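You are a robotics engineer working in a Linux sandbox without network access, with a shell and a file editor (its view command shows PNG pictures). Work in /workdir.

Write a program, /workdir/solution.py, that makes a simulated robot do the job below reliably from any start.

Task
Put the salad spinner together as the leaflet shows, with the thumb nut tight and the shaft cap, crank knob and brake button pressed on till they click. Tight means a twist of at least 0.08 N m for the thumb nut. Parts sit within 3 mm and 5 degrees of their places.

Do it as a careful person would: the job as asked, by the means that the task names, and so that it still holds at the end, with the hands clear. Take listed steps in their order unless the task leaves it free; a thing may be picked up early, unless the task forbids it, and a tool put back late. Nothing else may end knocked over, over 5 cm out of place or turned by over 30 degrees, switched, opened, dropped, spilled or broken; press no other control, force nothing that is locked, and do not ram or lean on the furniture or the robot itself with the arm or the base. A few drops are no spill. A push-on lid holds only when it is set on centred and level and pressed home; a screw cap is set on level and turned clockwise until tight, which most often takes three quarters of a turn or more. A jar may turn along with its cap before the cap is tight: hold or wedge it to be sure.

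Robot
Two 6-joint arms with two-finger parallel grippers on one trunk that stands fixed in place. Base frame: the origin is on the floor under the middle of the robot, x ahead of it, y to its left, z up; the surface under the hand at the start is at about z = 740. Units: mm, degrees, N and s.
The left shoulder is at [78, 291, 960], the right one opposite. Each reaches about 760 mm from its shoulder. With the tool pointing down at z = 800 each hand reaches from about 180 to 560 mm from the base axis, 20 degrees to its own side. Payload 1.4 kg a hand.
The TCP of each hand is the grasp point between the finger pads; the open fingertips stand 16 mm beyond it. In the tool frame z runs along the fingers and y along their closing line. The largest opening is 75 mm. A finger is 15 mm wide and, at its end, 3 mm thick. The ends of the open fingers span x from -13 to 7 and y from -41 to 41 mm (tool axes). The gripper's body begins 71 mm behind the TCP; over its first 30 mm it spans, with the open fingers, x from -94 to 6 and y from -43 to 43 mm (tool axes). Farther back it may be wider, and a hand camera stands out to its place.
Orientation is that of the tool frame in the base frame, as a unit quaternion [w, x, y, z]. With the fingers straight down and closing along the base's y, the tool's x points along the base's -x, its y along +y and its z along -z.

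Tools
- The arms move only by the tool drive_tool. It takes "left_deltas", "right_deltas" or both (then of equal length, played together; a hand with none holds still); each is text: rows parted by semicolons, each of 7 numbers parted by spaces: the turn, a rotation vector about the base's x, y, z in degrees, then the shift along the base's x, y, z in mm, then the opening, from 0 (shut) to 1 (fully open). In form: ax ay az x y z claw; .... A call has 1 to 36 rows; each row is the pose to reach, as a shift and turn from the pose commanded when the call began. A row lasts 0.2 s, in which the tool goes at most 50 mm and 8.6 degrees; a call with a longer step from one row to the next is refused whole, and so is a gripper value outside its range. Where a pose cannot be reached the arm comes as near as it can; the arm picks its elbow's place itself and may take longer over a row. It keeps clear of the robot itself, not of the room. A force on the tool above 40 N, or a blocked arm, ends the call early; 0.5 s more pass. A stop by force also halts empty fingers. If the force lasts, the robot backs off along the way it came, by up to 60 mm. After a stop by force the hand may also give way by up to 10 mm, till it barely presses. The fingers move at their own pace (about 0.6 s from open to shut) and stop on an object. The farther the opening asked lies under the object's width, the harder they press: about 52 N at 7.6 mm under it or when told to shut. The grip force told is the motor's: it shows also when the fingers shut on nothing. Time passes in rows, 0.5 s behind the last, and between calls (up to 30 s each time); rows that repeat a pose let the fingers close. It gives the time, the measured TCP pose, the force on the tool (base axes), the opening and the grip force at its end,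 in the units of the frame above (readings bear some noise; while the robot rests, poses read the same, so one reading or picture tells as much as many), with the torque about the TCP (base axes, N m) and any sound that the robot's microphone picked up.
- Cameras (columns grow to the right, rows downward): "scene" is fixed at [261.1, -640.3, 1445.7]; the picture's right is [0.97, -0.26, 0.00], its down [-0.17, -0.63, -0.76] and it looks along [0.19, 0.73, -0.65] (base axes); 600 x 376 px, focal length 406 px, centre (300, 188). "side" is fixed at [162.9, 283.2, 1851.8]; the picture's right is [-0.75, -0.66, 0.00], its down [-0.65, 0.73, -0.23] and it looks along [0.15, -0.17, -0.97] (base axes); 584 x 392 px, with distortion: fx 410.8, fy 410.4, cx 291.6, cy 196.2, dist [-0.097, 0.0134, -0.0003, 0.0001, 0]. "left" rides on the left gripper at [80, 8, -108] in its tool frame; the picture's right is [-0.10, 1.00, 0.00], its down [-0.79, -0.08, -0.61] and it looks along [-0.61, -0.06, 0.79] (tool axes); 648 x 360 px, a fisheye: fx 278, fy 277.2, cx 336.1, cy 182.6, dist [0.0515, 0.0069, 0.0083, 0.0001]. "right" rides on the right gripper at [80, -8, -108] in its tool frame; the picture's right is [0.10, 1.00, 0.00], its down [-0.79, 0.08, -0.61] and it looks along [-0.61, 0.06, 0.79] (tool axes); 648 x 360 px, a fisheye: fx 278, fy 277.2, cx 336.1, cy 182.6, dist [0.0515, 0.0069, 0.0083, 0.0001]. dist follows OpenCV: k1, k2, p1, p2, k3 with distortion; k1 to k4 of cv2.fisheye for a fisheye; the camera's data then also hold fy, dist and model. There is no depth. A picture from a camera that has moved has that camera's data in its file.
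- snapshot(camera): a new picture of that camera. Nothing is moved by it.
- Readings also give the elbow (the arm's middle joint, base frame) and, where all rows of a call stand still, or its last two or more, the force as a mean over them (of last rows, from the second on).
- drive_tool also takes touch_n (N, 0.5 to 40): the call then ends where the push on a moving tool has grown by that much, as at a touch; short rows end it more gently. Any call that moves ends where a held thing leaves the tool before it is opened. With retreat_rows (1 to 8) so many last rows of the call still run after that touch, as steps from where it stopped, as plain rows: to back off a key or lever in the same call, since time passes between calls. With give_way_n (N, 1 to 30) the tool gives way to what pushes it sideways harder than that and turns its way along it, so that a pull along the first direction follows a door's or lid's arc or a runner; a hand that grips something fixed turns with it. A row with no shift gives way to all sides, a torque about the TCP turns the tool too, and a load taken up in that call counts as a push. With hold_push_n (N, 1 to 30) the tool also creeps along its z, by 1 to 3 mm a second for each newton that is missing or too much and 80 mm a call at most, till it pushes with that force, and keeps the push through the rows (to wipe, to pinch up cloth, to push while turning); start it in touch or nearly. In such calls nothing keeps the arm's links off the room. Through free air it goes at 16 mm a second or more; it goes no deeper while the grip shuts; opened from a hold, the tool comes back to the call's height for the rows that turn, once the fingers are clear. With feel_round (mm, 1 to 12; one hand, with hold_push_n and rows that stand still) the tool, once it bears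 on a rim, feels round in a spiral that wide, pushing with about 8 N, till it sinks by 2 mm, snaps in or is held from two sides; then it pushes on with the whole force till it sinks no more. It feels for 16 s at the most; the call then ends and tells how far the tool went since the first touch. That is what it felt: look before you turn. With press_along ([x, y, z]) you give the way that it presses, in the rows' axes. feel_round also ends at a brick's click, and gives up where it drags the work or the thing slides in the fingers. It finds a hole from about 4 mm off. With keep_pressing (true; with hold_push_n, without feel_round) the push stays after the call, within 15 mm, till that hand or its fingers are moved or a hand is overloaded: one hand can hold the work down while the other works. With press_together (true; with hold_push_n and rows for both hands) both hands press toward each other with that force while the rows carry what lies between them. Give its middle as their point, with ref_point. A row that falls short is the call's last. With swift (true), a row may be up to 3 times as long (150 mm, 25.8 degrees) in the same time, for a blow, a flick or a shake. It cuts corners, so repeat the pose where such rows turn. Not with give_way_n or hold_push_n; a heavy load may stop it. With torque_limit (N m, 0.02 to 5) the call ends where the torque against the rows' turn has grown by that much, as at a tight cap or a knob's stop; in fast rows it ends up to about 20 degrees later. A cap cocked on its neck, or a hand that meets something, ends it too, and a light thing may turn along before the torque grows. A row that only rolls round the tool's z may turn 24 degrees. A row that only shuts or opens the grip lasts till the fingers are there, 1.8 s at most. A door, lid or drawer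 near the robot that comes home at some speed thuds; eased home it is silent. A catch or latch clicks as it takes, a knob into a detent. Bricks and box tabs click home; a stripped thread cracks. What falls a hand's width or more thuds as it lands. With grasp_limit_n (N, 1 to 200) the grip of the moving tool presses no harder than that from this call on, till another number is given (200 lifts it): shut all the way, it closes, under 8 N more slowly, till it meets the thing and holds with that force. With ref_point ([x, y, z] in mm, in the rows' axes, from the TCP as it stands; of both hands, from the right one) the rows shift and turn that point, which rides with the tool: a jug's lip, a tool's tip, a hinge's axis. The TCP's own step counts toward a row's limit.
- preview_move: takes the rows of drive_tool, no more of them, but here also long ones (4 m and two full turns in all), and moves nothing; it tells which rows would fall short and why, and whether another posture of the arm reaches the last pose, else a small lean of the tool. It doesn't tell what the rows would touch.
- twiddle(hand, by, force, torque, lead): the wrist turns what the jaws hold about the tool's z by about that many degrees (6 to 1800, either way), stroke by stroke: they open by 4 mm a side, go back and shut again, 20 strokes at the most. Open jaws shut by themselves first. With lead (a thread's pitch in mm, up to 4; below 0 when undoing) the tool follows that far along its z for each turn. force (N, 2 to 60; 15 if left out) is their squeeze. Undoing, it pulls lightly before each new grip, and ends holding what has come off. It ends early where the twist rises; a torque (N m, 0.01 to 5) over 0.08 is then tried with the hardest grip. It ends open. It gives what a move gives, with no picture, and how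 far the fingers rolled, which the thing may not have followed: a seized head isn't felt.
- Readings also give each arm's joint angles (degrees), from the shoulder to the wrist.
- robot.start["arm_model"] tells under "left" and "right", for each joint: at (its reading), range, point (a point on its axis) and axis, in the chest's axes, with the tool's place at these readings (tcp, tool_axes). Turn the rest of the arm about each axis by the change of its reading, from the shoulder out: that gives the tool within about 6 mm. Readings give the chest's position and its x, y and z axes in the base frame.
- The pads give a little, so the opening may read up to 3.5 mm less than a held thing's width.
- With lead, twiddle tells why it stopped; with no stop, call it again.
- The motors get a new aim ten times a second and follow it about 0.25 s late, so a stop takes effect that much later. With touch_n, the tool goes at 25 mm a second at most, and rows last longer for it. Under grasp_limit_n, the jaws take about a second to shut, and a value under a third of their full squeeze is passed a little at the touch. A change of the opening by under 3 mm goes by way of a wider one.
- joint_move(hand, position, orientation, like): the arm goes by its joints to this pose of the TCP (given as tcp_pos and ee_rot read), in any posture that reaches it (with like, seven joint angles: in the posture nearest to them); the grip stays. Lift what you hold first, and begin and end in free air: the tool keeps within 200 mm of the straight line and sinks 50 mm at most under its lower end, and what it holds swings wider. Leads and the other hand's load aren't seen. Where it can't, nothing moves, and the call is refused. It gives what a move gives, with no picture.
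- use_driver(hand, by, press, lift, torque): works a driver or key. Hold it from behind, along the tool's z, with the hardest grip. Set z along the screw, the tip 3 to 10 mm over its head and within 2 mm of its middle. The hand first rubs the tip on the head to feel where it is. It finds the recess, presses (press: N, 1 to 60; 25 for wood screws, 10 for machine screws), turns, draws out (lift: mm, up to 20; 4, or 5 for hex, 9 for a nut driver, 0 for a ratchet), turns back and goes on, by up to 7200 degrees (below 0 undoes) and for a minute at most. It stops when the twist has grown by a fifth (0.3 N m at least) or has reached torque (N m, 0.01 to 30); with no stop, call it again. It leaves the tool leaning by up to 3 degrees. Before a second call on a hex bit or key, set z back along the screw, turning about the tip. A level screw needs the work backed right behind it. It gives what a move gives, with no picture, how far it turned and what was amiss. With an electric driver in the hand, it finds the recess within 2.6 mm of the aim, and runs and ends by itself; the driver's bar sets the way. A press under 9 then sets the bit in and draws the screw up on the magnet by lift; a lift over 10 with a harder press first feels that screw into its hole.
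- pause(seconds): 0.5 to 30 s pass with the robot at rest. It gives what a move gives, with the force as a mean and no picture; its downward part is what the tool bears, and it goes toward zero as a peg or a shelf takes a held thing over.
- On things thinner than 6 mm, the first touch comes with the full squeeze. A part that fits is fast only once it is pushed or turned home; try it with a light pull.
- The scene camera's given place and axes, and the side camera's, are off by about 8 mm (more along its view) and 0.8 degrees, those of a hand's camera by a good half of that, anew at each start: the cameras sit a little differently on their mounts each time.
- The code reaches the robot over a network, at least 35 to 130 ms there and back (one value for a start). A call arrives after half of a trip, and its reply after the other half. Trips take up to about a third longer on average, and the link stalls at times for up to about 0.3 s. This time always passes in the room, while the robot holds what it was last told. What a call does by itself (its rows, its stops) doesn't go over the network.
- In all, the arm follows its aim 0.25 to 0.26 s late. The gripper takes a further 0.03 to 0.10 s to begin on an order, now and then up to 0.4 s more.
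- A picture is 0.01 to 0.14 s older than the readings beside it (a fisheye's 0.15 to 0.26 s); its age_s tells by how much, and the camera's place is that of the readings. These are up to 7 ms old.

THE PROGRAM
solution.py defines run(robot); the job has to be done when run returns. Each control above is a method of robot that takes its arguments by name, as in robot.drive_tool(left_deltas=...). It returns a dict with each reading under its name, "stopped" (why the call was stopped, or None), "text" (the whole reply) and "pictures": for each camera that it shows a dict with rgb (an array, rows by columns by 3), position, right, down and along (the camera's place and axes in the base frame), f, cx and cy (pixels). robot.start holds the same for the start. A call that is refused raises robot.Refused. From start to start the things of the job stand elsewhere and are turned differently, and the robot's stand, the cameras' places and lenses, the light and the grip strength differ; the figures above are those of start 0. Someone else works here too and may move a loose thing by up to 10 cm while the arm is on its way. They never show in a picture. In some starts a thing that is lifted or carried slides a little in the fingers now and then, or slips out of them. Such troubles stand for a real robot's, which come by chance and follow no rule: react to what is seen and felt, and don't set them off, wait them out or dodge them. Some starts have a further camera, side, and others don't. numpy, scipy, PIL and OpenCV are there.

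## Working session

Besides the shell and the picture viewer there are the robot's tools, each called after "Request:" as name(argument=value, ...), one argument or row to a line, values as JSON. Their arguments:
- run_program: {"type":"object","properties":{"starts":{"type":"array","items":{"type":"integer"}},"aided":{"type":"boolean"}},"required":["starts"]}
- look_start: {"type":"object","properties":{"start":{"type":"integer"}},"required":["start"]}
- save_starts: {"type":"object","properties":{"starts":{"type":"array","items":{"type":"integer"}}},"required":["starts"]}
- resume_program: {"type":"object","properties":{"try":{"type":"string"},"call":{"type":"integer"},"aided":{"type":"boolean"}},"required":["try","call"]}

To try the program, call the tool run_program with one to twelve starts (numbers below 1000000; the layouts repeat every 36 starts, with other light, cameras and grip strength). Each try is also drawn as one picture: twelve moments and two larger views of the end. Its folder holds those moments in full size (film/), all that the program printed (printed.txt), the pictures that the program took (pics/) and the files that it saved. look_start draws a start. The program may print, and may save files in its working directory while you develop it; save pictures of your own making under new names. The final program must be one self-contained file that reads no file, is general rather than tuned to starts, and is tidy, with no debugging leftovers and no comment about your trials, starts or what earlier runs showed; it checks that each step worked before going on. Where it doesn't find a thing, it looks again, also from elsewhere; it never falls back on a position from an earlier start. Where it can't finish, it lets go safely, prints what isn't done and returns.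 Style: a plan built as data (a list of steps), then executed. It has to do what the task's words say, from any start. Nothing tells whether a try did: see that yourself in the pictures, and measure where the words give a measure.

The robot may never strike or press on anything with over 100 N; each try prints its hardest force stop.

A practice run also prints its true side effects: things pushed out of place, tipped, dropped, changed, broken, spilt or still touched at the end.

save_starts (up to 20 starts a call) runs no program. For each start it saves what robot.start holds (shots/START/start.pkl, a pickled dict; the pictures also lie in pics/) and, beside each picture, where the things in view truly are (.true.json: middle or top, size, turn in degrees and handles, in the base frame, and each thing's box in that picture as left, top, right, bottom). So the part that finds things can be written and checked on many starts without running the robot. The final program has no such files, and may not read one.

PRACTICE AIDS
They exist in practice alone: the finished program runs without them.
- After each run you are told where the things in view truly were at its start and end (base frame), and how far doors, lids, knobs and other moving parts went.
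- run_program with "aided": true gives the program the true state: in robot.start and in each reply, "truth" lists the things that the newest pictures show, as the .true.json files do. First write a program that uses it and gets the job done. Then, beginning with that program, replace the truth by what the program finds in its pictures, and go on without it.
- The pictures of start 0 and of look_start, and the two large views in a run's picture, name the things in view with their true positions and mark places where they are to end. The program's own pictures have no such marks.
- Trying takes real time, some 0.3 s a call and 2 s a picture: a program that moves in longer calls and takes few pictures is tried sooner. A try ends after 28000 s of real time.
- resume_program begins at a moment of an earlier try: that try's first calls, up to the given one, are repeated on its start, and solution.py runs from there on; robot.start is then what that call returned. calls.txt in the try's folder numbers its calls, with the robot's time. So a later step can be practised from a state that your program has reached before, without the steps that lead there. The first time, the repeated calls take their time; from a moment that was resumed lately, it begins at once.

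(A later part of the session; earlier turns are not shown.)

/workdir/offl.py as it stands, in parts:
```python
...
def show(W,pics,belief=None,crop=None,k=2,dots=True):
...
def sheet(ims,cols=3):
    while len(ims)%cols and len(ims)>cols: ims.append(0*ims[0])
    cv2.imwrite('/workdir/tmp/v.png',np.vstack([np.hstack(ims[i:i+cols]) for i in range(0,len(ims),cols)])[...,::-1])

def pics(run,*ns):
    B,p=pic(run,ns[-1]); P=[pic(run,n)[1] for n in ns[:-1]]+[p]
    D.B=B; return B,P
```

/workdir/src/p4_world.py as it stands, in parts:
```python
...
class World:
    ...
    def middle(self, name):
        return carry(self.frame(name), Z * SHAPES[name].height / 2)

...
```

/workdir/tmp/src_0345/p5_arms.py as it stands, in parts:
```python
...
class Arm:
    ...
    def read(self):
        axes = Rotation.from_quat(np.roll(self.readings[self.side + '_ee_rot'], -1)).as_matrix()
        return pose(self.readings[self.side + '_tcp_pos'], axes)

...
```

```bash
cd /workdir && cat src/p4*.py
```

```text
# ---------------------------------------------------------------- finding things

SIDES = ('left', 'right')
STRAY, STRAY_RANGE = np.array([.14, .09, .09, .1, .1, .1]), 25.
COLOUR = {'bowl': 'tinted', 'basket': 'green', 'disc': 'yellow', 'lid': 'white', 'wheel': 'red', 'gear': 'red',
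          'cap': 'green', 'nut': 'black', 'knob': 'white', 'button': 'orange'}
LARGE = ('lid', 'disc', 'basket', 'bowl')
SMALL = ('wheel', 'gear', 'cap', 'nut', 'knob', 'button')
TOOTHED, TUMBLING = ('wheel', 'gear'), SMALL[1:]
CELL = 3.
# For the search from above: the height of the part's mark, and (inner radius, outer radius, weight) of rings.
PATTERN = {
    'lid': (11, [(0, 88, 1), (102, 118, -1)]), 'disc': (10, [(0, 72, 1), (88, 104, -1)]),
    'basket': (45, [(0, 65, 1), (105, 125, -1)]), 'bowl': (1, [(57, 74, 1), (25, 48, -.6), (88, 100, -.4)]),
    'wheel': (10, [(0, 27, 1), (43, 52, -1)]), 'gear': (8, [(0, 11, 1), (22, 30, -1)]),
    'cap': (9, [(0, 8, 1), (19, 26, -1)]), 'nut': (9, [(0, 10, 1), (20, 27, -1)]),
    'knob': (31, [(0, 7, 1), (15, 22, -1)]), 'button': (8, [(0, 10, 1), (21, 28, -1)])}


def window(inner, outer):
    half = int(outer / CELL) + 1
    distance = CELL * np.hypot(*np.ogrid[-half:half + 1, -half:half + 1])
    inside = ((distance >= inner) & (distance <= outer)).astype(np.float32)
    return inside / inside.sum()


class World:
    """Where the parts are and how the arms' readings err."""

    def __init__(self):
        self.belief, self.bodies, self.stances = Belief(), {}, {}
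        self.count, self.gains = 0, {side: np.ones(3) for side in SIDES}
        for side in SIDES:
            self.belief.reset((side, 'mount'), [3, 3, 5.5, .35, .35, .35])
            self.belief.reset((side, 'zero'), np.full(6, 1.8))
            self.belief.reset((side, 'base'), np.full(3, 6.))
            self.belief.reset((side, 'sag'), [0, .03, .04, .3, .35, .3], [0, .055, .02, .5, .7, .5])

    def note(self, stances):
        """Takes note of the arms' postures for a picture."""
        for side, stance in stances.items():
            earlier = self.stances.get(side)
            way = 1e3 if earlier is None else norm(stance.joints - earlier.joints)
            if way < .15:
                stance.stray = earlier.stray
            else:
                self.count += 1
                stance.stray = 'stray', self.count
                if earlier is None:
                    self.belief.reset(stance.stray, STRAY)
                else:
                    self.belief.follow(stance.stray, earlier.stray, .93 * math.exp(-way / STRAY_RANGE), STRAY)
            self.stances[side] = stance
        return dict(self.stances)

    def accept(self, fit):
        self.belief = fit.belief
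        for name, body in self.bodies.items():
            body.rest = body.rest @ nudge(self.belief[name])
            self.belief.mean[self.belief.at[name]] = 0
        current = [stance.stray for stance in self.stances.values()]
        for key in [k for k in self.belief.at if k[0] == 'stray' and k[1] < self.count - 4 and k not in current]:
            self.belief.drop(key)

    def put(self, name, rest, spread, carrier=None):
        self.bodies[name] = Body(carrier, rest)
        self.belief.reset(name, spread)

    def frame(self, name):
        """The pose of a thing that is not held."""
        body = self.bodies[name]
        return body.rest if body.carrier is None else self.frame(body.carrier) @ body.rest

    def middle(self, name):
        return carry(self.frame(name), Z * SHAPES[name].height / 2)

    def root(self, name):
        carrier = self.bodies[name].carrier
        return self.root(carrier) if carrier in self.bodies else carrier or name

    def group(self, root):
        return [name for name in self.bodies if self.root(name) == root]

    def sight(self, picture, belief=None):
        return Sight(picture, self.bodies, belief or self.belief)

    def fit(self, pictures, names, reaches=(6, 4, 2.5, 1.5, 1.5), guesses=(), start=None):
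        """The best fit from a start, or from a guess: a thing and a change of its pose."""
        names, fits = [name for name in names if name != 'bowl' or self.group(name) == [name]], []
        for name, change in [(None, 0), *guesses]:
            mean = (start or self.belief).mean.copy()
            mean[self.belief.at.get(name, [])] += change
            fits.append(fit_outlines(pictures, self.bodies, self.belief, names, reaches, mean))
        return max(fits, key=lambda fit: fit.share(*names))

    def overhead(self, pictures, colour, xs, ys, heights, but):
        """For each picture, a colour's map on a level surface, and where nothing known hides it."""
        cells = grid(xs, ys)
        points = np.c_[cells, heights(cells)]
        for picture in pictures:
            sight = self.sight(picture)
            coarse = grid(range(0, picture.rgb.shape[0], 4), range(0, picture.rgb.shape[1], 4))[:, ::-1]
            depths = sight.cast(coarse, but)[0].reshape(-(-picture.rgb.shape[0] // 4), -1)
            depths = cv2.erode(np.minimum(depths, 5e3).astype(np.float32), np.ones((3, 3)))
            spots, away = sight.project(points), norm(points - sight.eye)
            seen = picture.contains(spots) & (pixels(depths, spots / 4) > away - 3)
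            sharpness = np.clip((sight.eye[2] - points[:, 2]) / away * (400 / away) ** 2, 0, 2)
            like = pixels(likeness(colour, picture.rgb).astype(np.float32), spots)
            yield [a.reshape(len(xs), -1).astype(np.float32) for a in (like * seen, seen, sharpness)]

    def ground(self, places, lid_counts=False):
        """The height of the board, the table or the mounted lid at these places."""
        if 'board' not in self.bodies:
            return np.full(places.shape[:-1], BOARD_TOP)
        x, y = np.moveaxis(places[..., :2] - self.bodies['board'].rest[:2, 3], -1, 0)
        heights = np.where((x > BOARD_FRONT) & (abs(y) < BOARD_SIDE), BOARD_TOP, TABLE_TOP)
        if lid_counts and self.bodies['lid'].carrier == 'bowl':
            top = carry(self.frame('lid'), 11 * Z)
            return np.where(norm(places[..., :2] - top[:2]) < 90, top[2], heights)
        return heights

    def search(self, name, pictures, around=None, within=150.):
        """The likeliest places of a part as (score, foot), best first."""
        lift, but = PATTERN[name][0], [name, 'board']
        if name in LARGE and name in self.bodies and self.root(name) == 'bowl':
            lift += self.frame(name)[2, 3] - BOARD_TOP
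            but += self.group('bowl')
        low, high = np.array([150., -640]), np.array([780., 680])
        if 'board' in self.bodies:
            board = self.bodies['board'].rest[:2, 3]
            low, high = board + [TABLE_FRONT - 5, -600], board + [190, 600]
        if around is not None:
            low, high = np.maximum(low, around[:2] - within), np.minimum(high, around[:2] + within)
        border = PATTERN[name][1][-1][1]
        xs, ys = (np.arange(a - border, b + border, CELL) for a, b in zip(low, high))
        total, weights = 0, .3
        for like, seen, sharpness in self.overhead(pictures, COLOUR[name], xs, ys,
                                                   lambda cells: self.ground(cells, name in SMALL) + lift, but):
            score, covered = 0, 1
            for inner, outer, weight in PATTERN[name][1]:
                area = cv2.filter2D(seen, -1, window(inner, outer))
                score = score + weight * cv2.filter2D(like, -1, window(inner, outer)) / np.maximum(area, .02)
                covered = covered * ramp(area, *((.3, .9) if weight > 0 else (0, .3)))
            total, weights = total + score * covered * sharpness, weights + covered * sharpness
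        score, cells = (total / weights).ravel(), grid(xs, ys)
        score[((cells < low) | (cells > high)).any(1)] = 0
        found = []
        for _ in range(3):
            best = cells[score.argmax()]
            found.append((score.max(), np.r_[best, self.ground(best, name in SMALL)]))
            score[norm(cells - best) < border] = 0
        return found

    def amount(self, pictures, colour, points, but, belief=None):
        """The mean likeness at points (any shape, the last but one axis is averaged) where they are in view."""
        total, count = 0, 1e-6
        for picture in pictures:
            sight = self.sight(picture, belief)
            flat = points.reshape(-1, 3)
            spots = sight.project(flat)
            seen = picture.contains(spots) & (sight.cast(spots, but)[0] > norm(flat - sight.eye) - 3)
            like = likeness(colour, pixels(picture.rgb, spots))
            total = total + (like * seen).reshape(points.shape[:-1]).sum(-1)
            count = count + seen.reshape(points.shape[:-1]).sum(-1)
        return total / count

    def find_handle(self, pictures, frame):
        """The lid's pose with the turn that its green handle shows."""
        yaws = np.arange(0, 360, 3)
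        patch = grid((-6, 0, 6), range(-30, 31, 10), (26, 35)) + [*HANDLE, 0]
        options = frame @ pose(axes=about(Z, yaws))
        green = self.amount(pictures, 'green', carry(options, patch), ['lid'])
        return options[(green + np.roll(green, 3) + np.roll(green, -3)).argmax()]

    def find_pin(self, pictures, frame):
        """The wheel's pose with the turn at which its metal pin shows grey against the red plate."""
        turns, score = pose(axes=about(Z, np.arange(26) * 360 / 26)), .7 * (np.arange(26) == 0)
        pin = carry(turns, np.concatenate([ring(1.8, 5, z) for z in range(14, 25, 2)]) + [*CRANK_PIN, 0])
        for picture in pictures:
            sight = self.sight(picture)
            rays, spots = pin - carry(inverse(frame), sight.eye), sight.project(carry(frame, pin))
            depths = sight.cast(spots.reshape(-1, 2), ['wheel'])[0].reshape(26, -1)
            seen = picture.contains(spots) & (depths > norm(rays) - 3)
            on_plate = seen & (norm((pin + rays * (11 - pin[..., 2:]) / rays[..., 2:])[..., :2]) < 28.5)
            if on_plate.any():
                grey = np.log(pixels(picture.rgb, spots) + 8) @ [-1, .5, .5]
                plate = np.where(on_plate, grey, np.median(grey[on_plate]))
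                beside = (np.roll(plate, 2, 0) + np.roll(plate, -2, 0)) / 2
                hint = np.clip(grey - beside - .17, -.17, .35 * on_plate) * seen
                score += hint.sum(1) * min(1, 200 / norm(rays[0, 0])) ** 2
        return frame @ turns[score.argmax()]

    def find_mount(self, picture):
        """A first guess of how the camera sits, from the outlines of the fingers."""
        sight, key = self.sight(picture), (picture.side, 'mount')
        steps = grid(np.arange(-9, 9.1, .75), np.arange(-9, 9.1, .75), np.arange(-15, 15.1, 1.5))
        dark, score = np.log(picture.rgb.max(-1) + 8), 0
        for way in FINGERS:
            points, _, normals, _ = sight.outline((picture.side, way))
            points = carry(sight.to_camera @ sight.frame((picture.side, way))[0], points)
            spots = picture.project(points - steps[:, None])
            step = pixels(dark, spots + 1.5 * normals) - pixels(dark, spots - 1.5 * normals)
            score = score + np.clip(step, -.5, .5).sum(1)
        return key, steps, score

    def find_board(self, pictures):
        """The board's place from its front and side edges, near the bowl that stands on it."""
        guess = self.bodies['bowl'].rest[:3, 3] * [1, 1, 0] + [-45, 0, BOARD_TOP]
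        self.put('board', pose(guess), [3, 3, 0, 0, 0, .2])
        points, _, _, outward = SHAPES['board'].edges[SHAPES['board'].colours == 'light'].transpose(1, 0, 2)
        steps = np.arange(-120, 120, 1.5)
        for axis in (X, Y):
            edge, score = abs(outward @ axis) > .5, 0
            for picture in pictures:
                sight = self.sight(picture)
                trial = points[edge] + guess + steps[:, None, None] * axis
                spots = [sight.project(trial + way * outward[edge]) for way in (-2, 2)]
                inside, outside = (np.log(pixels(picture.rgb, s)[..., 2] + 8) for s in spots)
                score = score + (np.clip(inside - outside, -.3, .3) * picture.contains(spots[0])).sum(1)
            guess = guess + axis * steps[(score * np.exp(-(steps / 150) ** 2)).argmax()]
        self.put('board', pose(guess), [3, 3, 0, 0, 0, .2])

    def calibrate(self, pictures):
        """Finds the large parts in pictures from many postures, and with them the arms' errors."""
        fingers = list(product(SIDES, FINGERS))
        for side in SIDES:
            guesses = [self.find_mount(p) for p in pictures if p.side == side]
            key, steps, _ = guesses[0]
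            self.belief.mean[self.belief.at[key][:3]] = steps[sum(score for _, _, score in guesses).argmax()]
        for name in LARGE:
            score, foot = self.search(name, pictures)[0]
            if score < .1:
                raise Trouble(f'the {name} is not to be seen')
            lean = 5 if name in ('lid', 'disc') else 0
            self.put(name, pose(foot), [15, 15, lean + .2, lean + .1, lean + .1, 8 * (name == 'lid')])
        self.bodies['lid'].rest = self.find_handle(pictures, self.bodies['lid'].rest)
        prior = self.belief
        self.belief = self.fit(pictures, fingers, (2.5, 1.5)).belief
        self.belief = self.fit(pictures, LARGE, (24, 20, 16, 12, 8, 6, 4, 3)).belief
        lid = self.sight(pictures[0]).frame('lid')[0]
        self.bodies['lid'].rest = self.find_handle(pictures, lid) @ inverse(nudge(self.belief['lid']))
        self.find_board(pictures)
        prior.reset('board', self.belief.spread('board'))
        fit = fit_outlines(pictures, self.bodies, prior, fingers + ['board', *LARGE], (4, 3, 2, 1.5, 1.5),
                           self.belief.mean)
        if min(fit.share(name) for name in LARGE) < .25:
            raise Trouble('the pictures do not agree')
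        self.accept(fit)
        self.balance(pictures)
        return fit

    def balance(self, pictures):
        """Takes each camera's colour cast out, by the colour of the board."""
        points = carry(self.bodies['board'].rest, grid(range(-150, 100, 20), range(-400, 400, 20), [0]))
        for side in SIDES:
            own, colours = [p for p in pictures if p.side == side], []
            for picture in own:
                sight = self.sight(picture)
                spots = sight.project(points)
                colours += list(pixels(picture.rgb, spots[picture.contains(spots) & (sight.cast(spots)[1] == 'wood')]))
            cast = np.log(np.array(colours) + 8) - WOOD
            gains = np.exp(-np.median(cast - cast[:, 1:2], axis=0))
            self.gains[side] *= gains
            for picture in own:
                picture.rgb *= gains

    def rests(self, name, foot):
        """The ways in which a part may rest near a place, as (pose, spread, handicap)."""
        shape, around = SHAPES[name], ring(SHAPES[name].radius + 12, 16)
        levels = self.ground(foot + around) if foot[2] < 800 else foot[2:]
        options = [(pose(np.r_[foot[:2], level]), [8, 8, .3, .3, .3, shape.twist], 0) for level in set(levels)]

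        def tipped(way, tilt, height, spread):
            axes = about(Z, way) @ about(Y, tilt) @ about(Z, -way * (name == 'lid'))
            options.append((pose(np.r_[foot[:2], height] - axes[:, 2] * shape.height / 2, axes), spread, .05))

        if len(set(levels)) > 1:
            downhill = 90 * round(heading(around[levels == TABLE_TOP].mean(0)) / 90)
            for tilt in (20, 45) if name in TUMBLING else (600 / shape.radius,):
                tipped(downhill, tilt, 748 + shape.height / 2, [8, 8, 4, 8, 8, shape.twist])
        for way, level in product(range(0, 180, 30) if name in TUMBLING else (), set(levels)):
            tipped(way, 90, level + shape.radius, [1, 8, 8, 12, 2, 2 * shape.twist])
        return options

    def choose(self, name, pictures, options, carrier=None, reach=10, along=()):
        """Sets a part to the option that fits best. Returns that fit, and its lead over other tilts."""
        names, trials = {name, *along}, []
        phases = [(name, np.eye(6)[5] * SHAPES[name].period / way) for way in (3, -3) if name in TOOTHED]
        for rest, spread, handicap in options:
            self.put(name, rest, spread, carrier)
            fit = self.fit(pictures, names, [r for r in (24, 20, 16, 13, 10, 8, 6, 4) if r <= reach])
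            fit = self.fit(pictures, names, (2.5, 2, 1.5), phases, fit.belief)
            axis = (rest @ nudge(fit.belief[name]))[:3, 2]
            trials.append((fit.share(*names) - handicap, axis, rest, spread, fit))
        score, axis, rest, spread, fit = max(trials, key=lambda trial: trial[0])
        self.put(name, rest, spread, carrier)
        return (self.fit(pictures, names, (2.5, 2, 1.5, 1.5), phases, fit.belief),
                score - max((trial[0] for trial in trials if abs(trial[1] @ axis) < .92), default=0))

    def upside_down(self, name, pictures):
        """Whether the hole, which is in the foot alone, shows at the end that is taken for the top."""
        shape, evidence = SHAPES[name], 0
        for picture, (height, way) in product(pictures, ((0, -1), (shape.height, 1))):
            sight = self.sight(picture)
            frame = sight.frame(name)[0]
            points = carry(frame, np.r_[ring(1.4, 12, height), ring(.68 * shape.radius, 12, height)])
            spots, towards = sight.project(points), sight.eye - points[0]
            seen = picture.contains(spots) & (sight.cast(spots, [name])[0] > norm(towards) - 8)
            if seen[:12].all() and seen[12:].sum() > 5:
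                level = np.log(pixels(picture.rgb, spots).max(-1) + 4)
                darker = np.median(level[12:][seen[12:]]) - np.median(level[:12])
                view = ramp(way * unit(towards) @ frame[:3, 2], .25, .6) * min(1, 200 / norm(towards)) ** 4
                evidence += way * view * (np.clip(darker, 0, .8) - .3)
        return evidence > 0

    def turn_to(self, name, frame):
        """Gives a part another pose of the same outline."""
        body, at = self.bodies[name], self.belief.at[name]
        change = inverse(self.frame(name)) @ frame
        body.rest, step = body.rest @ change, np.eye(len(self.belief.mean))
        step[np.ix_(at, at)] = np.linalg.solve(motions(change), motions(np.eye(4)))
        self.belief.cov = step @ self.belief.cov @ step.T

    def turn_over(self, name):
        self.turn_to(name, self.frame(name) @ pose(Z * SHAPES[name].height, about(X, 180)))
```

```bash
cd /workdir && cat src/p5*.py; cat tmp/t_pin2.py; cat offl.py
```

```text
# ---------------------------------------------------------------- the arms

FULL_OPENING = 75.
LAG = np.array([.18, .45, .3, .2, .2, .2])
PRELOAD = np.array([.9, 1.3, 1.3, 1.1, 1., 1.])


class Slip(Trouble):
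    """A held part has left the fingers."""


class Arm:
    """One arm. Joint angles are as read; tool poses are true ones, by what the world believes."""

    def __init__(self, robot, world, side, readings):
        self.robot, self.world, self.side, self.readings = robot, world, side, readings
        self.chain = Chain(readings['arm_model'][side], readings['chest position'])
        self.aim, self.opening, self.held, self.held_width = self.read, FULL_OPENING, None, 0.
        self.lead, self.trim, self.clicked = np.zeros(6), np.zeros(6), False
        camera = readings['pictures'][side]
        axes = Rotation.from_matrix(np.array([camera['right'], camera['down'], camera['along']]).T).as_matrix()
        self.mount = inverse(self.read) @ pose(camera['position'], axes)

    @property
    def read(self):
        axes = Rotation.from_quat(np.roll(self.readings[self.side + '_ee_rot'], -1)).as_matrix()
        return pose(self.readings[self.side + '_tcp_pos'], axes)

    @property
    def joints(self):
        return self.chain.joints(self.read)

    @property
    def width(self):
        return self.readings[self.side + '_width']

    @property
    def tool(self):
        return self.tool_at(self.joints)

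    def errors(self, joints):
        belief, last = self.world.belief, self.world.stances.get(self.side)
        errors = belief[self.side, 'zero'] + belief[self.side, 'sag'] * self.chain.weight_torques(joints)
        if last is None:
            return errors
        return errors + belief[last.stray] * np.exp(-norm(joints - last.joints) / STRAY_RANGE)[..., None]

    def tool_at(self, joints):
        return shifted(self.chain.tool(joints + self.errors(joints)), self.world.belief[self.side, 'base'])

    def joints_for(self, tool, rough=False):
        true = self.chain.joints(shifted(tool, -self.world.belief[self.side, 'base']))
        guess = true - self.world.belief[self.side, 'zero']
        return guess if rough else true - self.errors(guess)

    def outward(self, place):
        return heading(place - self.chain.base)

    def call(self, control, **arguments):
        try:
            reply = getattr(self.robot, control)(**arguments)
        except self.robot.Refused as refusal:
            raise Trouble(f'the robot refused a move: {refusal}') from None
        self.readings.update(reply)
        for sound in re.findall('snap|click|pop', str(reply.get('heard'))):
            self.clicked = sound != 'pop'
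        if self.held and self.opening == 0 and self.width < self.held_width - 5:
            self.aim = None
            raise Slip(f'the {self.held} slipped out')
        return reply

    def relax(self):
        """Makes the measured pose the commanded one, which takes the load off."""
        read, self.lead, self.trim = self.read, np.zeros(6), np.zeros(6)
        self.call('joint_move', hand=self.side, position=read[:3, 3].tolist(),
                  orientation=np.roll(Rotation.from_matrix(read[:3, :3]).as_quat(), 1).tolist(),
                  like=list(self.readings[self.side + '_joint angles']))
        self.aim = read

    def drive(self, poses, origin, **options):
        rows = np.c_[turn_of(poses[:, :3, :3] @ origin[:3, :3].T), poses[:, :3, 3] - origin[:3, 3],
                     np.full(len(poses), self.opening / FULL_OPENING)]
        text = ';'.join(' '.join(f'{value:.3f}' for value in row) for row in rows)
        self.aim = None
        return self.call('drive_tool', **{self.side + '_deltas': text}, **options)

    def rows_along(self, path):
        """Poses to command along a path of joint angles, with the joints' friction made up for."""
        rows = []
        for start, end in zip([self.joints, *path], path):
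            tools = self.chain.tool(np.linspace(start, end, 9))
            effort = 8 * max(norm(np.diff(tools[:, :3, 3], axis=0)).max() / 38,
                             norm(turn_of(tools[1:, :3, :3] @ np.swapaxes(tools[:-1, :3, :3], 1, 2))).max() / 7.6)
            parts = np.linspace(0, 1, 2 if effort <= 1 else math.ceil(1.6 * effort) + 1)[1:]
            parts -= .5 * np.sin(2 * np.pi * parts) / (2 * np.pi)
            self.lead = np.where(abs(end - start) > .15, LAG * np.sign(end - start), self.lead)
            rows += list(start + np.outer(parts, end - start) + self.lead + self.trim)
        return self.chain.tool(np.array(rows))

    def follow(self, path):
        if self.aim is None:
            self.relax()
        poses = self.rows_along([*path, path[-1]])
        for part in np.array_split(poses, math.ceil(len(poses) / 16)):
            if self.aim is None:
                self.relax()
            reply = self.drive(part, self.aim)
            short = 'out of reach' in reply['text']
            if reply['stopped'] or (short and norm((self.read - part[-1])[:3, 3]) > 10):
                raise Trouble(f'the {self.side} arm did not get through')
            self.aim = None if short else part[-1]

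    def glide(self, target, height):
        """Goes straight up or down by a height to the target, as far as the arm reaches."""
        ways = np.linspace(-height, 0, math.ceil(abs(height) / 12) + 1)[1:]
        path = self.joints_for(shifted(target, np.outer(ways, Z)))
        path = path[np.minimum.accumulate(self.chain.margin(path)) > -2]
        if len(path):
            self.follow(path)

    def rise(self, height):
        self.glide(shifted(self.tool, Z * height), height)

    def settle(self, target, tolerance):
        """Comes to the target with every joint moving as it would on the way further down."""
        goal = self.joints_for(target)
        if self.chain.margin(goal) < -2:
            raise Trouble(f'the {self.side} arm does not reach')
        sinking = self.joints_for(shifted(target, -Z)) - goal
        backs = np.where(sinking > -.002, 1, -1) * np.maximum(PRELOAD, np.outer(range(6, 40, 2), abs(sinking)))
        back = backs[np.argmax(self.tool_at(goal - backs)[:, 2, 3] > target[2, 3] + 5)]
        for _ in range(6):
            self.follow(goal - np.outer([1, 1, .7, .45, .25, .1, .02, 0], back))
            miss = (self.tool - target)[:3, 3]
            if norm(miss[:2]) < tolerance and abs(miss[2]) < 2:
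                return
            self.trim = np.clip(self.trim + .7 * (goal - self.joints), -1.5, 1.5)

    def swing(self, centre, degrees):
        """The joint path that turns the tool about the upright through a point."""
        angles = np.linspace(0, degrees, math.ceil(abs(degrees) / 7.5) + 1)[1:]
        return self.joints_for(spun(self.tool, centre, about(Z, angles)))

    def circle(self, tools, last):
        """Goes along poses that lie round a part, from the nearest of them to the one named."""
        first = np.argmax(tools[:, :3, 1] @ self.tool[:3, 1])
        self.follow(self.joints_for(tools[np.linspace(first, last, abs(last - first) + 1).round().astype(int)]))

    def press(self, force, rows=10, path=None, **options):
        """Pushes straight down with a force, standing still or along a path."""
        here = self.read
        lower = self.chain.tool(self.joints_for(shifted(self.tool, -5 * Z)))
        if path is None:
            poses = np.array([here] * rows)
        else:
            origin = self.chain.tool(self.joints + self.lead + self.trim)
            poses, here = self.rows_along(path), origin
        return self.drive(poses, here, hold_push_n=force, press_along=unit((lower - self.read)[:3, 3]).tolist(),
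                          **options)

    def set_fingers(self, opening, **options):
        if self.aim is None:
            self.relax()
        aim, self.opening = self.aim, min(opening, FULL_OPENING)
        self.drive(aim[None], aim, **options)
        self.aim = aim


exec(open('/workdir/offl.py').read())
for run in ('023','025','026','028_start3','029'):
  for f in sorted(glob.glob(folder(run)+'/p0*.pkl')):
    n=int(f.split('/')[-1][1:5])
    B,p=pic(run,n); W=B.world
    if 'wheel' not in W.bodies or W.bodies['wheel'].carrier in SIDES or ('wheel' in B.unsure and W.bodies['wheel'].carrier is None): continue
    S=W.sight(p); d=norm(S.eye-W.middle('wheel'))
    if d>260 or not p.contains(S.project(W.middle('wheel')[None]))[0]: continue
    try: W.accept(W.fit([p],[k for k in W.bodies if W.root(k) not in B.unsure]))
    except Exception as e: pass
    F=W.frame('wheel'); t=D.truth[FULL['wheel']]['yaw']; out=[]; F=F@pose(axes=about(Z,360/26*round(wrapped(t-heading(F[:3,0]))/(360/26))))
    for k in (0,1,-1,13):
        out.append(round(wrapped(heading(W.find_pin([p],F@pose(axes=about(Z,k*360/26)))[:3,0])-t)))
    print(run,n,round(d),out,end=' | ')
  print()
# offline access to a run's pictures and states
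import sys,pickle,glob,numpy as np
src=''.join(open(f).read() for f in sorted(glob.glob('/workdir/src/p*.py')))+open('/workdir/src/dev.py').read()
exec(compile(src,'sol','exec'))
D.log=sys.stdout
class Fake:
    Refused=ValueError
def folder(run): return glob.glob('/workdir/runs/%s*'%run)[0]
def builder(s,run):
    r=Fake(); r.start=first(folder(run)); B=Builder(r); restore(B,s); D.B=B; return B
def at(run,tag): return builder(pickle.load(open(folder(run)+'/state_%s.pkl'%tag,'rb')),run)
def pic(run,n,B=None):
    d=pickle.load(open(glob.glob(folder(run)+'/p%04d_*.pkl'%n)[0],'rb')); B2=builder(d['state'],run)
    p=Picture(d['pic'],d['side'],dict(B2.world.stances),B2.arms[SIDES.index(d['side'])].mount,B2.world.gains[d['side']]); p.n=n
    return B2,p
def show(W,pics,belief=None,crop=None,k=2,dots=True):
    ims=[]
    for p in pics:
        S=W.sight(p,belief); im=(255*(cv2.resize(p.rgb,None,fx=k,fy=k,interpolation=cv2.INTER_CUBIC).clip(0,255)/255)**.8).astype(np.uint8)
        for n in (list(W.bodies)+[(p.side,1),(p.side,-1)])*dots:
            P,uv,nm,c=S.outline(n)
            if not len(P): continue
            off,w=p.edges(uv,nm,c,1.5)
            for (u,v),o,ww in zip(uv,off,w): cv2.circle(im,(int(((u+.5)*k-.5)*16),int(((v+.5)*k-.5)*16)),20,(0,255,255) if ww>.15 and abs(o)<.8 else (255,0,255),-1,cv2.LINE_AA,4)
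        if crop is not None:
            u,v=(S.project(np.array(crop,float)[None])[0]*k).astype(int); im=cv2.getRectSubPix(im,(600,450),(float(u),float(v)))
        ims.append(im)
    return ims
def sheet(ims,cols=3):
    while len(ims)%cols and len(ims)>cols: ims.append(0*ims[0])
    cv2.imwrite('/workdir/tmp/v.png',np.vstack([np.hstack(ims[i:i+cols]) for i in range(0,len(ims),cols)])[...,::-1])

def pics(run,*ns):
    B,p=pic(run,ns[-1]); P=[pic(run,n)[1] for n in ns[:-1]]+[p]
    D.B=B; return B,P
```

```bash
cd /workdir && cat src/p6*.py
```

```text
# ---------------------------------------------------------------- planning

TIP = np.array([1.5, 0, 11.5])
PITCHES = np.array([-28, -20, -10, 0, 8, 16, 24, 31, 37, 42, 47.])
FINGER_SKIN = {way: np.r_[shape.corners, shape.solids[0].edges[::2, 0], shape.solids[1].edges[:, 0]]
               for way, shape in FINGERS.items()}
PALM_SKIN = np.concatenate([solid.skin() for solid in PALM.solids])
HAND_BALLS = np.array([[0, 30, -15, 25], [0, -30, -15, 25], [-25, 40, -55, 40], [-25, -40, -55, 40],
                       [-44, 0, -100, 55], [40, 0, -115, 15], [86, 0, -116, 28]], float)
TRUNK = np.array([145., 0, 960])  # its front and its top
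LINK_RADIUS = 45.
EYE = np.array([80., 0, -108])
GRIP_ROOM, RELEASE_ROOM, TURN_ROOM = 20., 13., 11.
STROKE_STEP, THREAD_CAUGHT, THREAD_PITCH = 7.5, 6.5, 1.
ONE_WAY = ('lid', 'wheel')


@dataclass(frozen=True)
class Site:
    """Where a part is gripped: a point, the width there, the squeeze, and the ways to close on it."""
    point: tuple
    width: float
    force: float
    ways: tuple = tuple(range(0, 360, 15))


SITES = {
    'basket': [Site((0, 0, 42), 20, 40)], 'disc': [Site((0, 0, 18), 12, 40)],
    'lid': [Site((*HANDLE, 20), 16, 50, (90, 270)), Site((*STUD, 20), 8, 50)],
    'wheel': [Site((0, 0, 18), 18, 35)], 'gear': [Site((0, 0, 7.5), 28.5, 20)], 'cap': [Site((0, 0, 8), 20, 40)],
    'nut': [Site((0, 0, 8.5), 24, 25)], 'knob': [Site((0, 0, 20), 18, 40)], 'button': [Site((0, 0, 7.5), 26, 40)]}


@dataclass
class Move:
    """One way to take a part somewhere: grasp is the tool's pose on the part."""
    cost: float
    arm: Arm
    site: Site
    grasp: np.ndarray
    goal: np.ndarray


def grasp_at(point, ways, pitches):
    return pose(point, tool_axes(ways, pitches)) @ pose(-TIP)


def balls(arm, joints):
    """Balls along the links and round the hand: centres and radii."""
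    points, _, tool = arm.chain.links(joints + arm.world.belief[arm.side, 'zero'])
    base = arm.world.belief[arm.side, 'base']
    centres = [points[..., i:i + 1, :] * (1 - part) + points[..., i + 1:i + 2, :] * part
               for i, parts in ((1, (.5, .75, 1)), (2, (.25, .5, .75, 1)), (3, (1,))) for part in parts]
    return (np.concatenate(centres + [carry(tool, HAND_BALLS[:, :3])], -2) + base,
            np.r_[[LINK_RADIUS] * len(centres), HAND_BALLS[:, 3]])


def trunk_gaps(arm, joints):
    """The gaps between the trunk and the forearm, the wrist and the hand, as the robot reckons them."""
    points, _, tool = arm.chain.links(joints)
    links = np.stack([.25 * points[..., 2, :] + .75 * points[..., 3, :], points[..., 3, :], points[..., 4, :]], -2)
    gaps = (np.concatenate([links, carry(tool, PALM.corners)], -2) - TRUNK)[..., ::2].max(-1)
    return gaps - np.r_[[LINK_RADIUS] * 3, np.zeros(len(PALM.corners))]


def strain(arm, joints):
    """How awkward postures are; infinite where they cannot be taken."""
    margin, (_, _, elbow, wrist, swing, roll) = arm.chain.margin(joints), np.moveaxis(joints, -1, 0)
    gap = trunk_gaps(arm, joints).min(-1)
    cost = (8 * ramp(-margin, -12, -2) ** 2 + ((swing - 90) / 45) ** 2 + (roll / 80) ** 2
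            + 3 * ramp(-elbow, -50, -25) + 6 * ramp(elbow, 135, 155) + 8 * ramp(-gap, -28, 0))
    folded = (elbow > 158) | ((wrist < 5) & (elbow > 125)) | (gap < 0)
    return np.where((margin > 2) & ~folded, cost, np.inf)


class Room:
    """What one arm has to keep clear of; ahead are postures that the other arm is going to take."""

    def __init__(self, arm, other=None, without=(), ahead=()):
        self.arm, world, self.other = arm, arm.world, None
        self.frames = {name: world.frame(name) for name, body in world.bodies.items()
                       if body.carrier not in SIDES and name not in without}
        if other:
            centres, radii = balls(other, np.array([other.joints, *ahead]))
            self.other = centres.reshape(-1, 3), np.tile(radii, len(centres))
            if other.held:
                self.frames[other.held] = other.tool @ world.bodies[other.held].rest

    def gaps(self, points):
        flat = points.reshape(-1, 3)
        gaps = flat[:, 2] - 900 if not self.frames else np.full(len(flat), 90.)
        for name, frame in self.frames.items():
            near = np.flatnonzero(norm(flat - frame[:3, 3]) < SHAPES[name].extent + (1e3 if name == 'board' else 110))
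            local = (flat[near] - frame[:3, 3]) @ frame[:3, :3]
            gaps[near] = np.minimum.reduce([gaps[near]] + [piece.gap(local) for piece in BULK[name]])
        return gaps.reshape(points.shape[:-1])

    def other_gaps(self, points):
        if self.other is None:
            return np.full(points.shape[:-1], 1e3)
        return (norm(points[..., None, :] - self.other[0]) - self.other[1]).min(-1)

    def clearances(self, tools, joints, opening, load=np.zeros((0, 3))):
        """For each pose, the gaps round the hand, its load and the links; fingertips count 4 mm thinner."""
        hand = np.concatenate([skin + Y * way * opening / 2 for way, skin in FINGER_SKIN.items()] + [PALM_SKIN])
        centres, radii = balls(self.arm, joints)
        links = radii == LINK_RADIUS
        return np.concatenate([self.gaps(carry(tools, hand)) + 4 * (hand[:, 2] > 8), self.gaps(carry(tools, load)),
                               self.gaps(centres[..., links, :]) - LINK_RADIUS,
                               self.other_gaps(centres) - radii - 20, trunk_gaps(self.arm, joints) + 25], -1)

    def crowding(self, tools, opening, lifts=(0,), least=4.5):
        """A cost for standing close to things, at poses and above them; infinite where the hand would touch."""
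        cost = np.zeros(len(tools))
        for lift in lifts:
            live = np.flatnonzero(np.isfinite(cost))
            if len(live):
                raised = shifted(tools[live], Z * lift)
                joints = self.arm.joints_for(raised, rough=True)
                gaps = self.clearances(raised, joints, opening)
                cost[live] += np.where((gaps.min(1) > least) & (self.arm.chain.margin(joints) > 1),
                                       (np.maximum(least + 9 - gaps, 0) ** 2).sum(1) / 400, np.inf)
        return cost

    def climb(self, tool, level):
        """Joint angles from a pose up to a level, drawn in where the arm would not reach straight up."""
        inward = -unit((tool[:3, 3] - self.arm.chain.base) * [1, 1, 0])
        changes = grid(range(0, 100, 8), range(0, 25, 6))
        changes = changes[np.argsort(changes @ [1, 2.5])]
        path = [self.arm.joints_for(tool)]
        for lift in np.linspace(0, level - tool[2, 3], max(0, math.ceil((level - tool[2, 3]) / 28)) + 1)[1:]:
            options = pose(tool[:3, 3] + Z * lift + np.outer(changes[:, 0], inward),
                           about(np.cross(Z, inward), changes[:, 1]) @ tool[:3, :3])
            joints = self.arm.joints_for(options)
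            reached = self.arm.chain.margin(joints) > 1
            if reached.any():
                path.append(joints[reached.argmax()])
        return path

    def route(self, goal, opening, load=np.zeros((0, 3))):
        """A joint path to a pose: up, across and down, as low as leaves room."""
        start, routes = self.arm.tool, []
        for level in range(int(min(start[2, 3], goal[2, 3])), 1060, 30):
            path = self.climb(start, level) + self.climb(goal, level)[::-1]
            joints = np.concatenate([np.linspace(a, b, 2 + int(abs(b - a).max() / 1.5)) for a, b in zip(path, path[1:])])
            tools = self.arm.tool_at(joints)
            gaps = self.clearances(tools, joints, opening, load).min(1)
            gone = np.r_[0, np.cumsum(norm(np.diff(carry(tools, HAND_BALLS[:, :3]), axis=0)).max(1))]
            wanted = np.minimum.reduce([np.full(len(gaps), 25.)] + [
                gap - 2 + .3 * np.maximum(way - 25, 0) for gap, way in ((gaps[0], gone), (gaps[-1], gone[-1] - gone))])
            if (gaps >= wanted).all():
                return path[1:]
            routes.append(((gaps - np.minimum(wanted, 10)).min(), path[1:]))
        spare, path = max(routes, key=lambda route: route[0])
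        if spare < -3:
            raise Trouble(f'no free way for the {self.arm.side} arm')
        return path

    def view(self, point, distance, elevation, earlier=()):
        """The cost and the pose of the best look at a point, from another side than the earlier eyes."""
        ways, pitches, lengths, aside = grid(range(-90, 91, 15), range(-10, 51, 10), distance + np.array([0, 40, 90]),
                                             (-.8, -.4, 0, .4, .8)).T
        lines = unit(Z - .4 * X + np.outer(aside, Y)) * lengths[:, None]
        tools = pose(point, tool_axes(ways + self.arm.outward(point), pitches)) @ pose(-EYE - lines)
        joints, eyes = self.arm.joints_for(tools, rough=True), carry(tools, [EYE])[:, 0]
        cost = (strain(self.arm, joints) + ((90 - tilt_of(unit(eyes - point)) - elevation) / 13) ** 2
                + (lengths - distance) / 20 + 3 * aside ** 2)
        for eye in earlier:
            cost += 10 * ramp(unit(eyes - point) @ unit(eye - point), .55, 1)
        centres, radii = balls(self.arm, joints)
        cost[(self.other_gaps(centres) - radii).min(1) < 45] = np.inf
        best = np.argsort(cost)[:90]
        lines = point + unit(eyes[best] - point)[:, None] * np.arange(30, 170, 7.)[:, None]
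        hidden = np.minimum(self.gaps(lines), self.other_gaps(lines) + 10).min(1)
        cost = cost[best] + self.crowding(tools[best], FULL_OPENING, least=20) + 12 * ramp(-hidden, -10, 0)
        return cost.min(), tools[best[cost.argmin()]]

    def strokes(self, frame, site):
        """The best sweep of the hand round a part, clockwise: its cost and its grasps."""
        ways, sweeps = np.arange(135, -136, -STROKE_STEP) + self.arm.outward(frame[:3, 3]), [(np.inf, None)]
        for pitch in PITCHES[PITCHES >= 0]:
            tools = grasp_at(carry(frame, site.point), ways, pitch)
            cost = strain(self.arm, self.arm.joints_for(tools, rough=True))
            able = np.flatnonzero(np.isfinite(cost))
            cost[able] += self.crowding(tools[able], site.width + TURN_ROOM, (0, THREAD_CAUGHT), least=3.5)
            for first, last in combinations(range(len(ways)), 2):
                if 30 <= (last - first) * STROKE_STEP <= 195:
                    sweeps.append((cost[first:last + 1].mean() + pitch / 15 + 2e3 / (last - first) / STROKE_STEP,
                                   tools[first:last + 1]))
        cost, tools = min(sweeps, key=lambda sweep: sweep[0])
        return cost, None if tools is None else shifted(tools, -frame[:3, 3])

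    def grasps(self, name, frame, site, flips):
        """The grasps on a part at a pose that this arm can take: costs, grasps and their pitches."""
        ways, pitches = grid(site.ways, np.arange(-180, 180, 7.5) if flips else PITCHES).T
        grasps = grasp_at(site.point, ways, pitches)
        tools = frame @ grasps
        slant = tilt_of(-tools[:, :3, 2])
        cost = strain(self.arm, self.arm.joints_for(tools, rough=True)) + (tools[:, 2, 1] / .15) ** 2
        able = np.flatnonzero(np.isfinite(cost) & (slant < 52) & (abs(tools[:, 2, 1]) < .45))
        self.frames[name] = frame
        cost = cost[able] + self.crowding(tools[able], site.width + GRIP_ROOM, (0, 14, 34))
        del self.frames[name]
        order = np.argsort(cost)[:np.isfinite(cost).sum()]
        if name not in ONE_WAY:
            order = order[np.unique(pitches[able][order], return_index=True)[1]]
        return cost[order], grasps[able][order], pitches[able][order]

    def best(self, site, cost, grasps, goals, lifts):
        """The cheapest of the pairs of a grasp and a goal that leaves room for the hand."""
        tools = goals @ grasps
        cost = cost + strain(self.arm, self.arm.joints_for(tools, rough=True))
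        order = np.argsort(cost)[:np.isfinite(cost).sum()]
        for some in np.array_split(order[:600], max(1, len(order[:600]) // 60)):
            total = cost[some] + self.crowding(tools[some], site.width + RELEASE_ROOM, lifts)
            if np.isfinite(total).any():
                pick = some[total.argmin()]
                return Move(total.min(), self.arm, site, grasps[pick], goals[pick])
        return None


def cheapest(moves):
    return min((move for move in moves if move), key=lambda move: move.cost, default=None)


class Planner:
    """Chooses the arm, the grasp and, where one move will not do, a place to set the part down."""

    def __init__(self, arms, name, tried):
        self.name, self.tried, self.world = name, tried, arms[0].world
        self.rooms = [Room(arm, without=[name]) for arm in arms]

    def holds(self, frame, flips=False):
        for room, site in product(self.rooms, SITES[self.name]):
            cost, grasps, pitches = room.grasps(self.name, frame, site, flips)
            for move in self.tried:
                if move.arm is room.arm and move.site == site:
                    cost = cost + 2 + 16 * ramp((grasps[:, :3, :3] * move.grasp[:3, :3]).sum((1, 2)), 2.55, 2.95)
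            if len(cost):
                yield room, site, cost + (site.width < 10) * 2, grasps, pitches

    def direct(self, frame, goals, costs, lift):
        moves = []
        for room, site, cost, grasps, pitches in self.holds(frame):
            cost = cost + ((pitches - 8) / 22) ** 2
            one, other = grid(range(len(cost)), range(len(goals))).astype(int).T
            moves.append(room.best(site, cost[one] + costs[other], grasps[one], goals[other], (0, lift)))
        return cheapest(moves)

    def free_spots(self, frame, count):
        """Well spread places on the board with room for the part and a hand."""
        room, radius = self.rooms[0], SHAPES[self.name].radius
        low, high = np.array([BOARD_FRONT, -BOARD_SIDE]) + radius + 22, np.array([BOARD_BACK, BOARD_SIDE]) - radius - 22
        spots = carry(room.frames['board'], grid(*(np.arange(a, b, 15) for a, b in zip(low, high)), [0]))
        space = np.min([norm((spots - other[:3, 3])[:, :2]) - SHAPES[name].radius
                        for name, other in room.frames.items() if name != 'board'], axis=0) - radius
        stretch = norm(spots[:, :2] - [[[60, 300]], [[60, -300]]])
        cost = np.where(space > 15, 6 * ramp(-space, -70, -15) + norm(spots - frame[:3, 3]) / 250
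                        + (abs(stretch - 420) / 80).min(0) + ramp(stretch.max(0), 500, 650), np.inf)
        chosen = []
        while len(chosen) < count and np.isfinite(cost.min()):
            chosen.append((cost.min(), spots[cost.argmin()]))
            cost[norm(spots - chosen[-1][1]) < 65] = np.inf
        return chosen

    def set_down(self, holds, spot):
        """The best move to a spot: the part comes to stand there, or else to lie on its side."""
        moves, shape = [], SHAPES[self.name]
        steady = {'knob': 14, 'wheel': 12}.get(self.name, 33 if self.name in TUMBLING else 5)
        for room, site, cost, grasps, pitches in holds:
            one, pitch, way = grid(range(len(cost)), PITCHES, range(-105, 106, 15)).T
            one = one.astype(int)
            tilt = abs(wrapped(pitch - pitches[one]))
            price = cost[one] + ((pitch - 8) / 25) ** 2 + np.where(
                tilt <= steady, 6 * (tilt / steady) ** 2, 40 + ((tilt - 90) / 7) ** 2)
            keep = (tilt <= steady) | ((abs(tilt - 90) < 19) & (self.name in TUMBLING))
            axes = tool_axes(way[keep] + room.arm.outward(spot), pitch[keep]) @ np.swapaxes(
                grasps[one[keep], :3, :3], 1, 2)
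            places = spot - axes[:, :, 2] * [1, 1, 0] * shape.height / 2
            places[:, 2] -= (axes[:, 2] @ SKIN[self.name].T).min(1) - 1.5
            moves.append(room.best(site, price[keep], grasps[one[keep]], pose(places, axes), (0, 30)))
        return cheapest(moves)

    def by_way_of(self, frame, goals, costs, lift):
        """The best first move, where the part has to be set down and taken anew."""
        holds, moves = list(self.holds(frame, self.name in TUMBLING)), []
        for cost, spot in self.free_spots(frame, 7):
            move = self.set_down(holds, spot)
            if move:
                axes = move.goal[:3, :3]
                onward = None
                if tilt_of(axes[:, 2]) < 45:
                    onward = self.direct(pose(spot, between(axes[:, 2], Z) @ axes), goals, costs, lift)
                move.cost += cost + (onward.cost if onward else 40)
                moves.append(move)
        return cheapest(moves)
```

```bash
cd /workdir && cat > tmp/t_pin3.py <<'E'
exec(open('/workdir/offl.py').read())
ims=[]
for ns in ((294,),(297,),(299,),(473,),(476,),(494,)):
    B,P=pics('029',*ns); W=B.world
    ims+=show(W,P,crop=W.middle('wheel'),k=4,dots=False)
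sheet(ims)
E
python3 tmp/t_pin3.py; sed -n 1,202p src/p2_shapes.py | grep -n "wheel" 
```

```text
164:    'wheel': Shape([drum('red', 29.6, 0, 11), drum('red', 9, 11, 21), drum('metal', 3, 11, 24, at=CRANK_PIN)]
173:TOOTHLESS = {'gear': Shape([drum('red', 13, .5, 11.5)]), 'wheel': Shape([drum('red', 33, 1, 10), drum('red', 9, 10, 21)])}
198:    'wheel': [rod(34.5, 0, 11), rod(9, 11, 21), rod(3, 11, 24, CRANK_PIN)],
```

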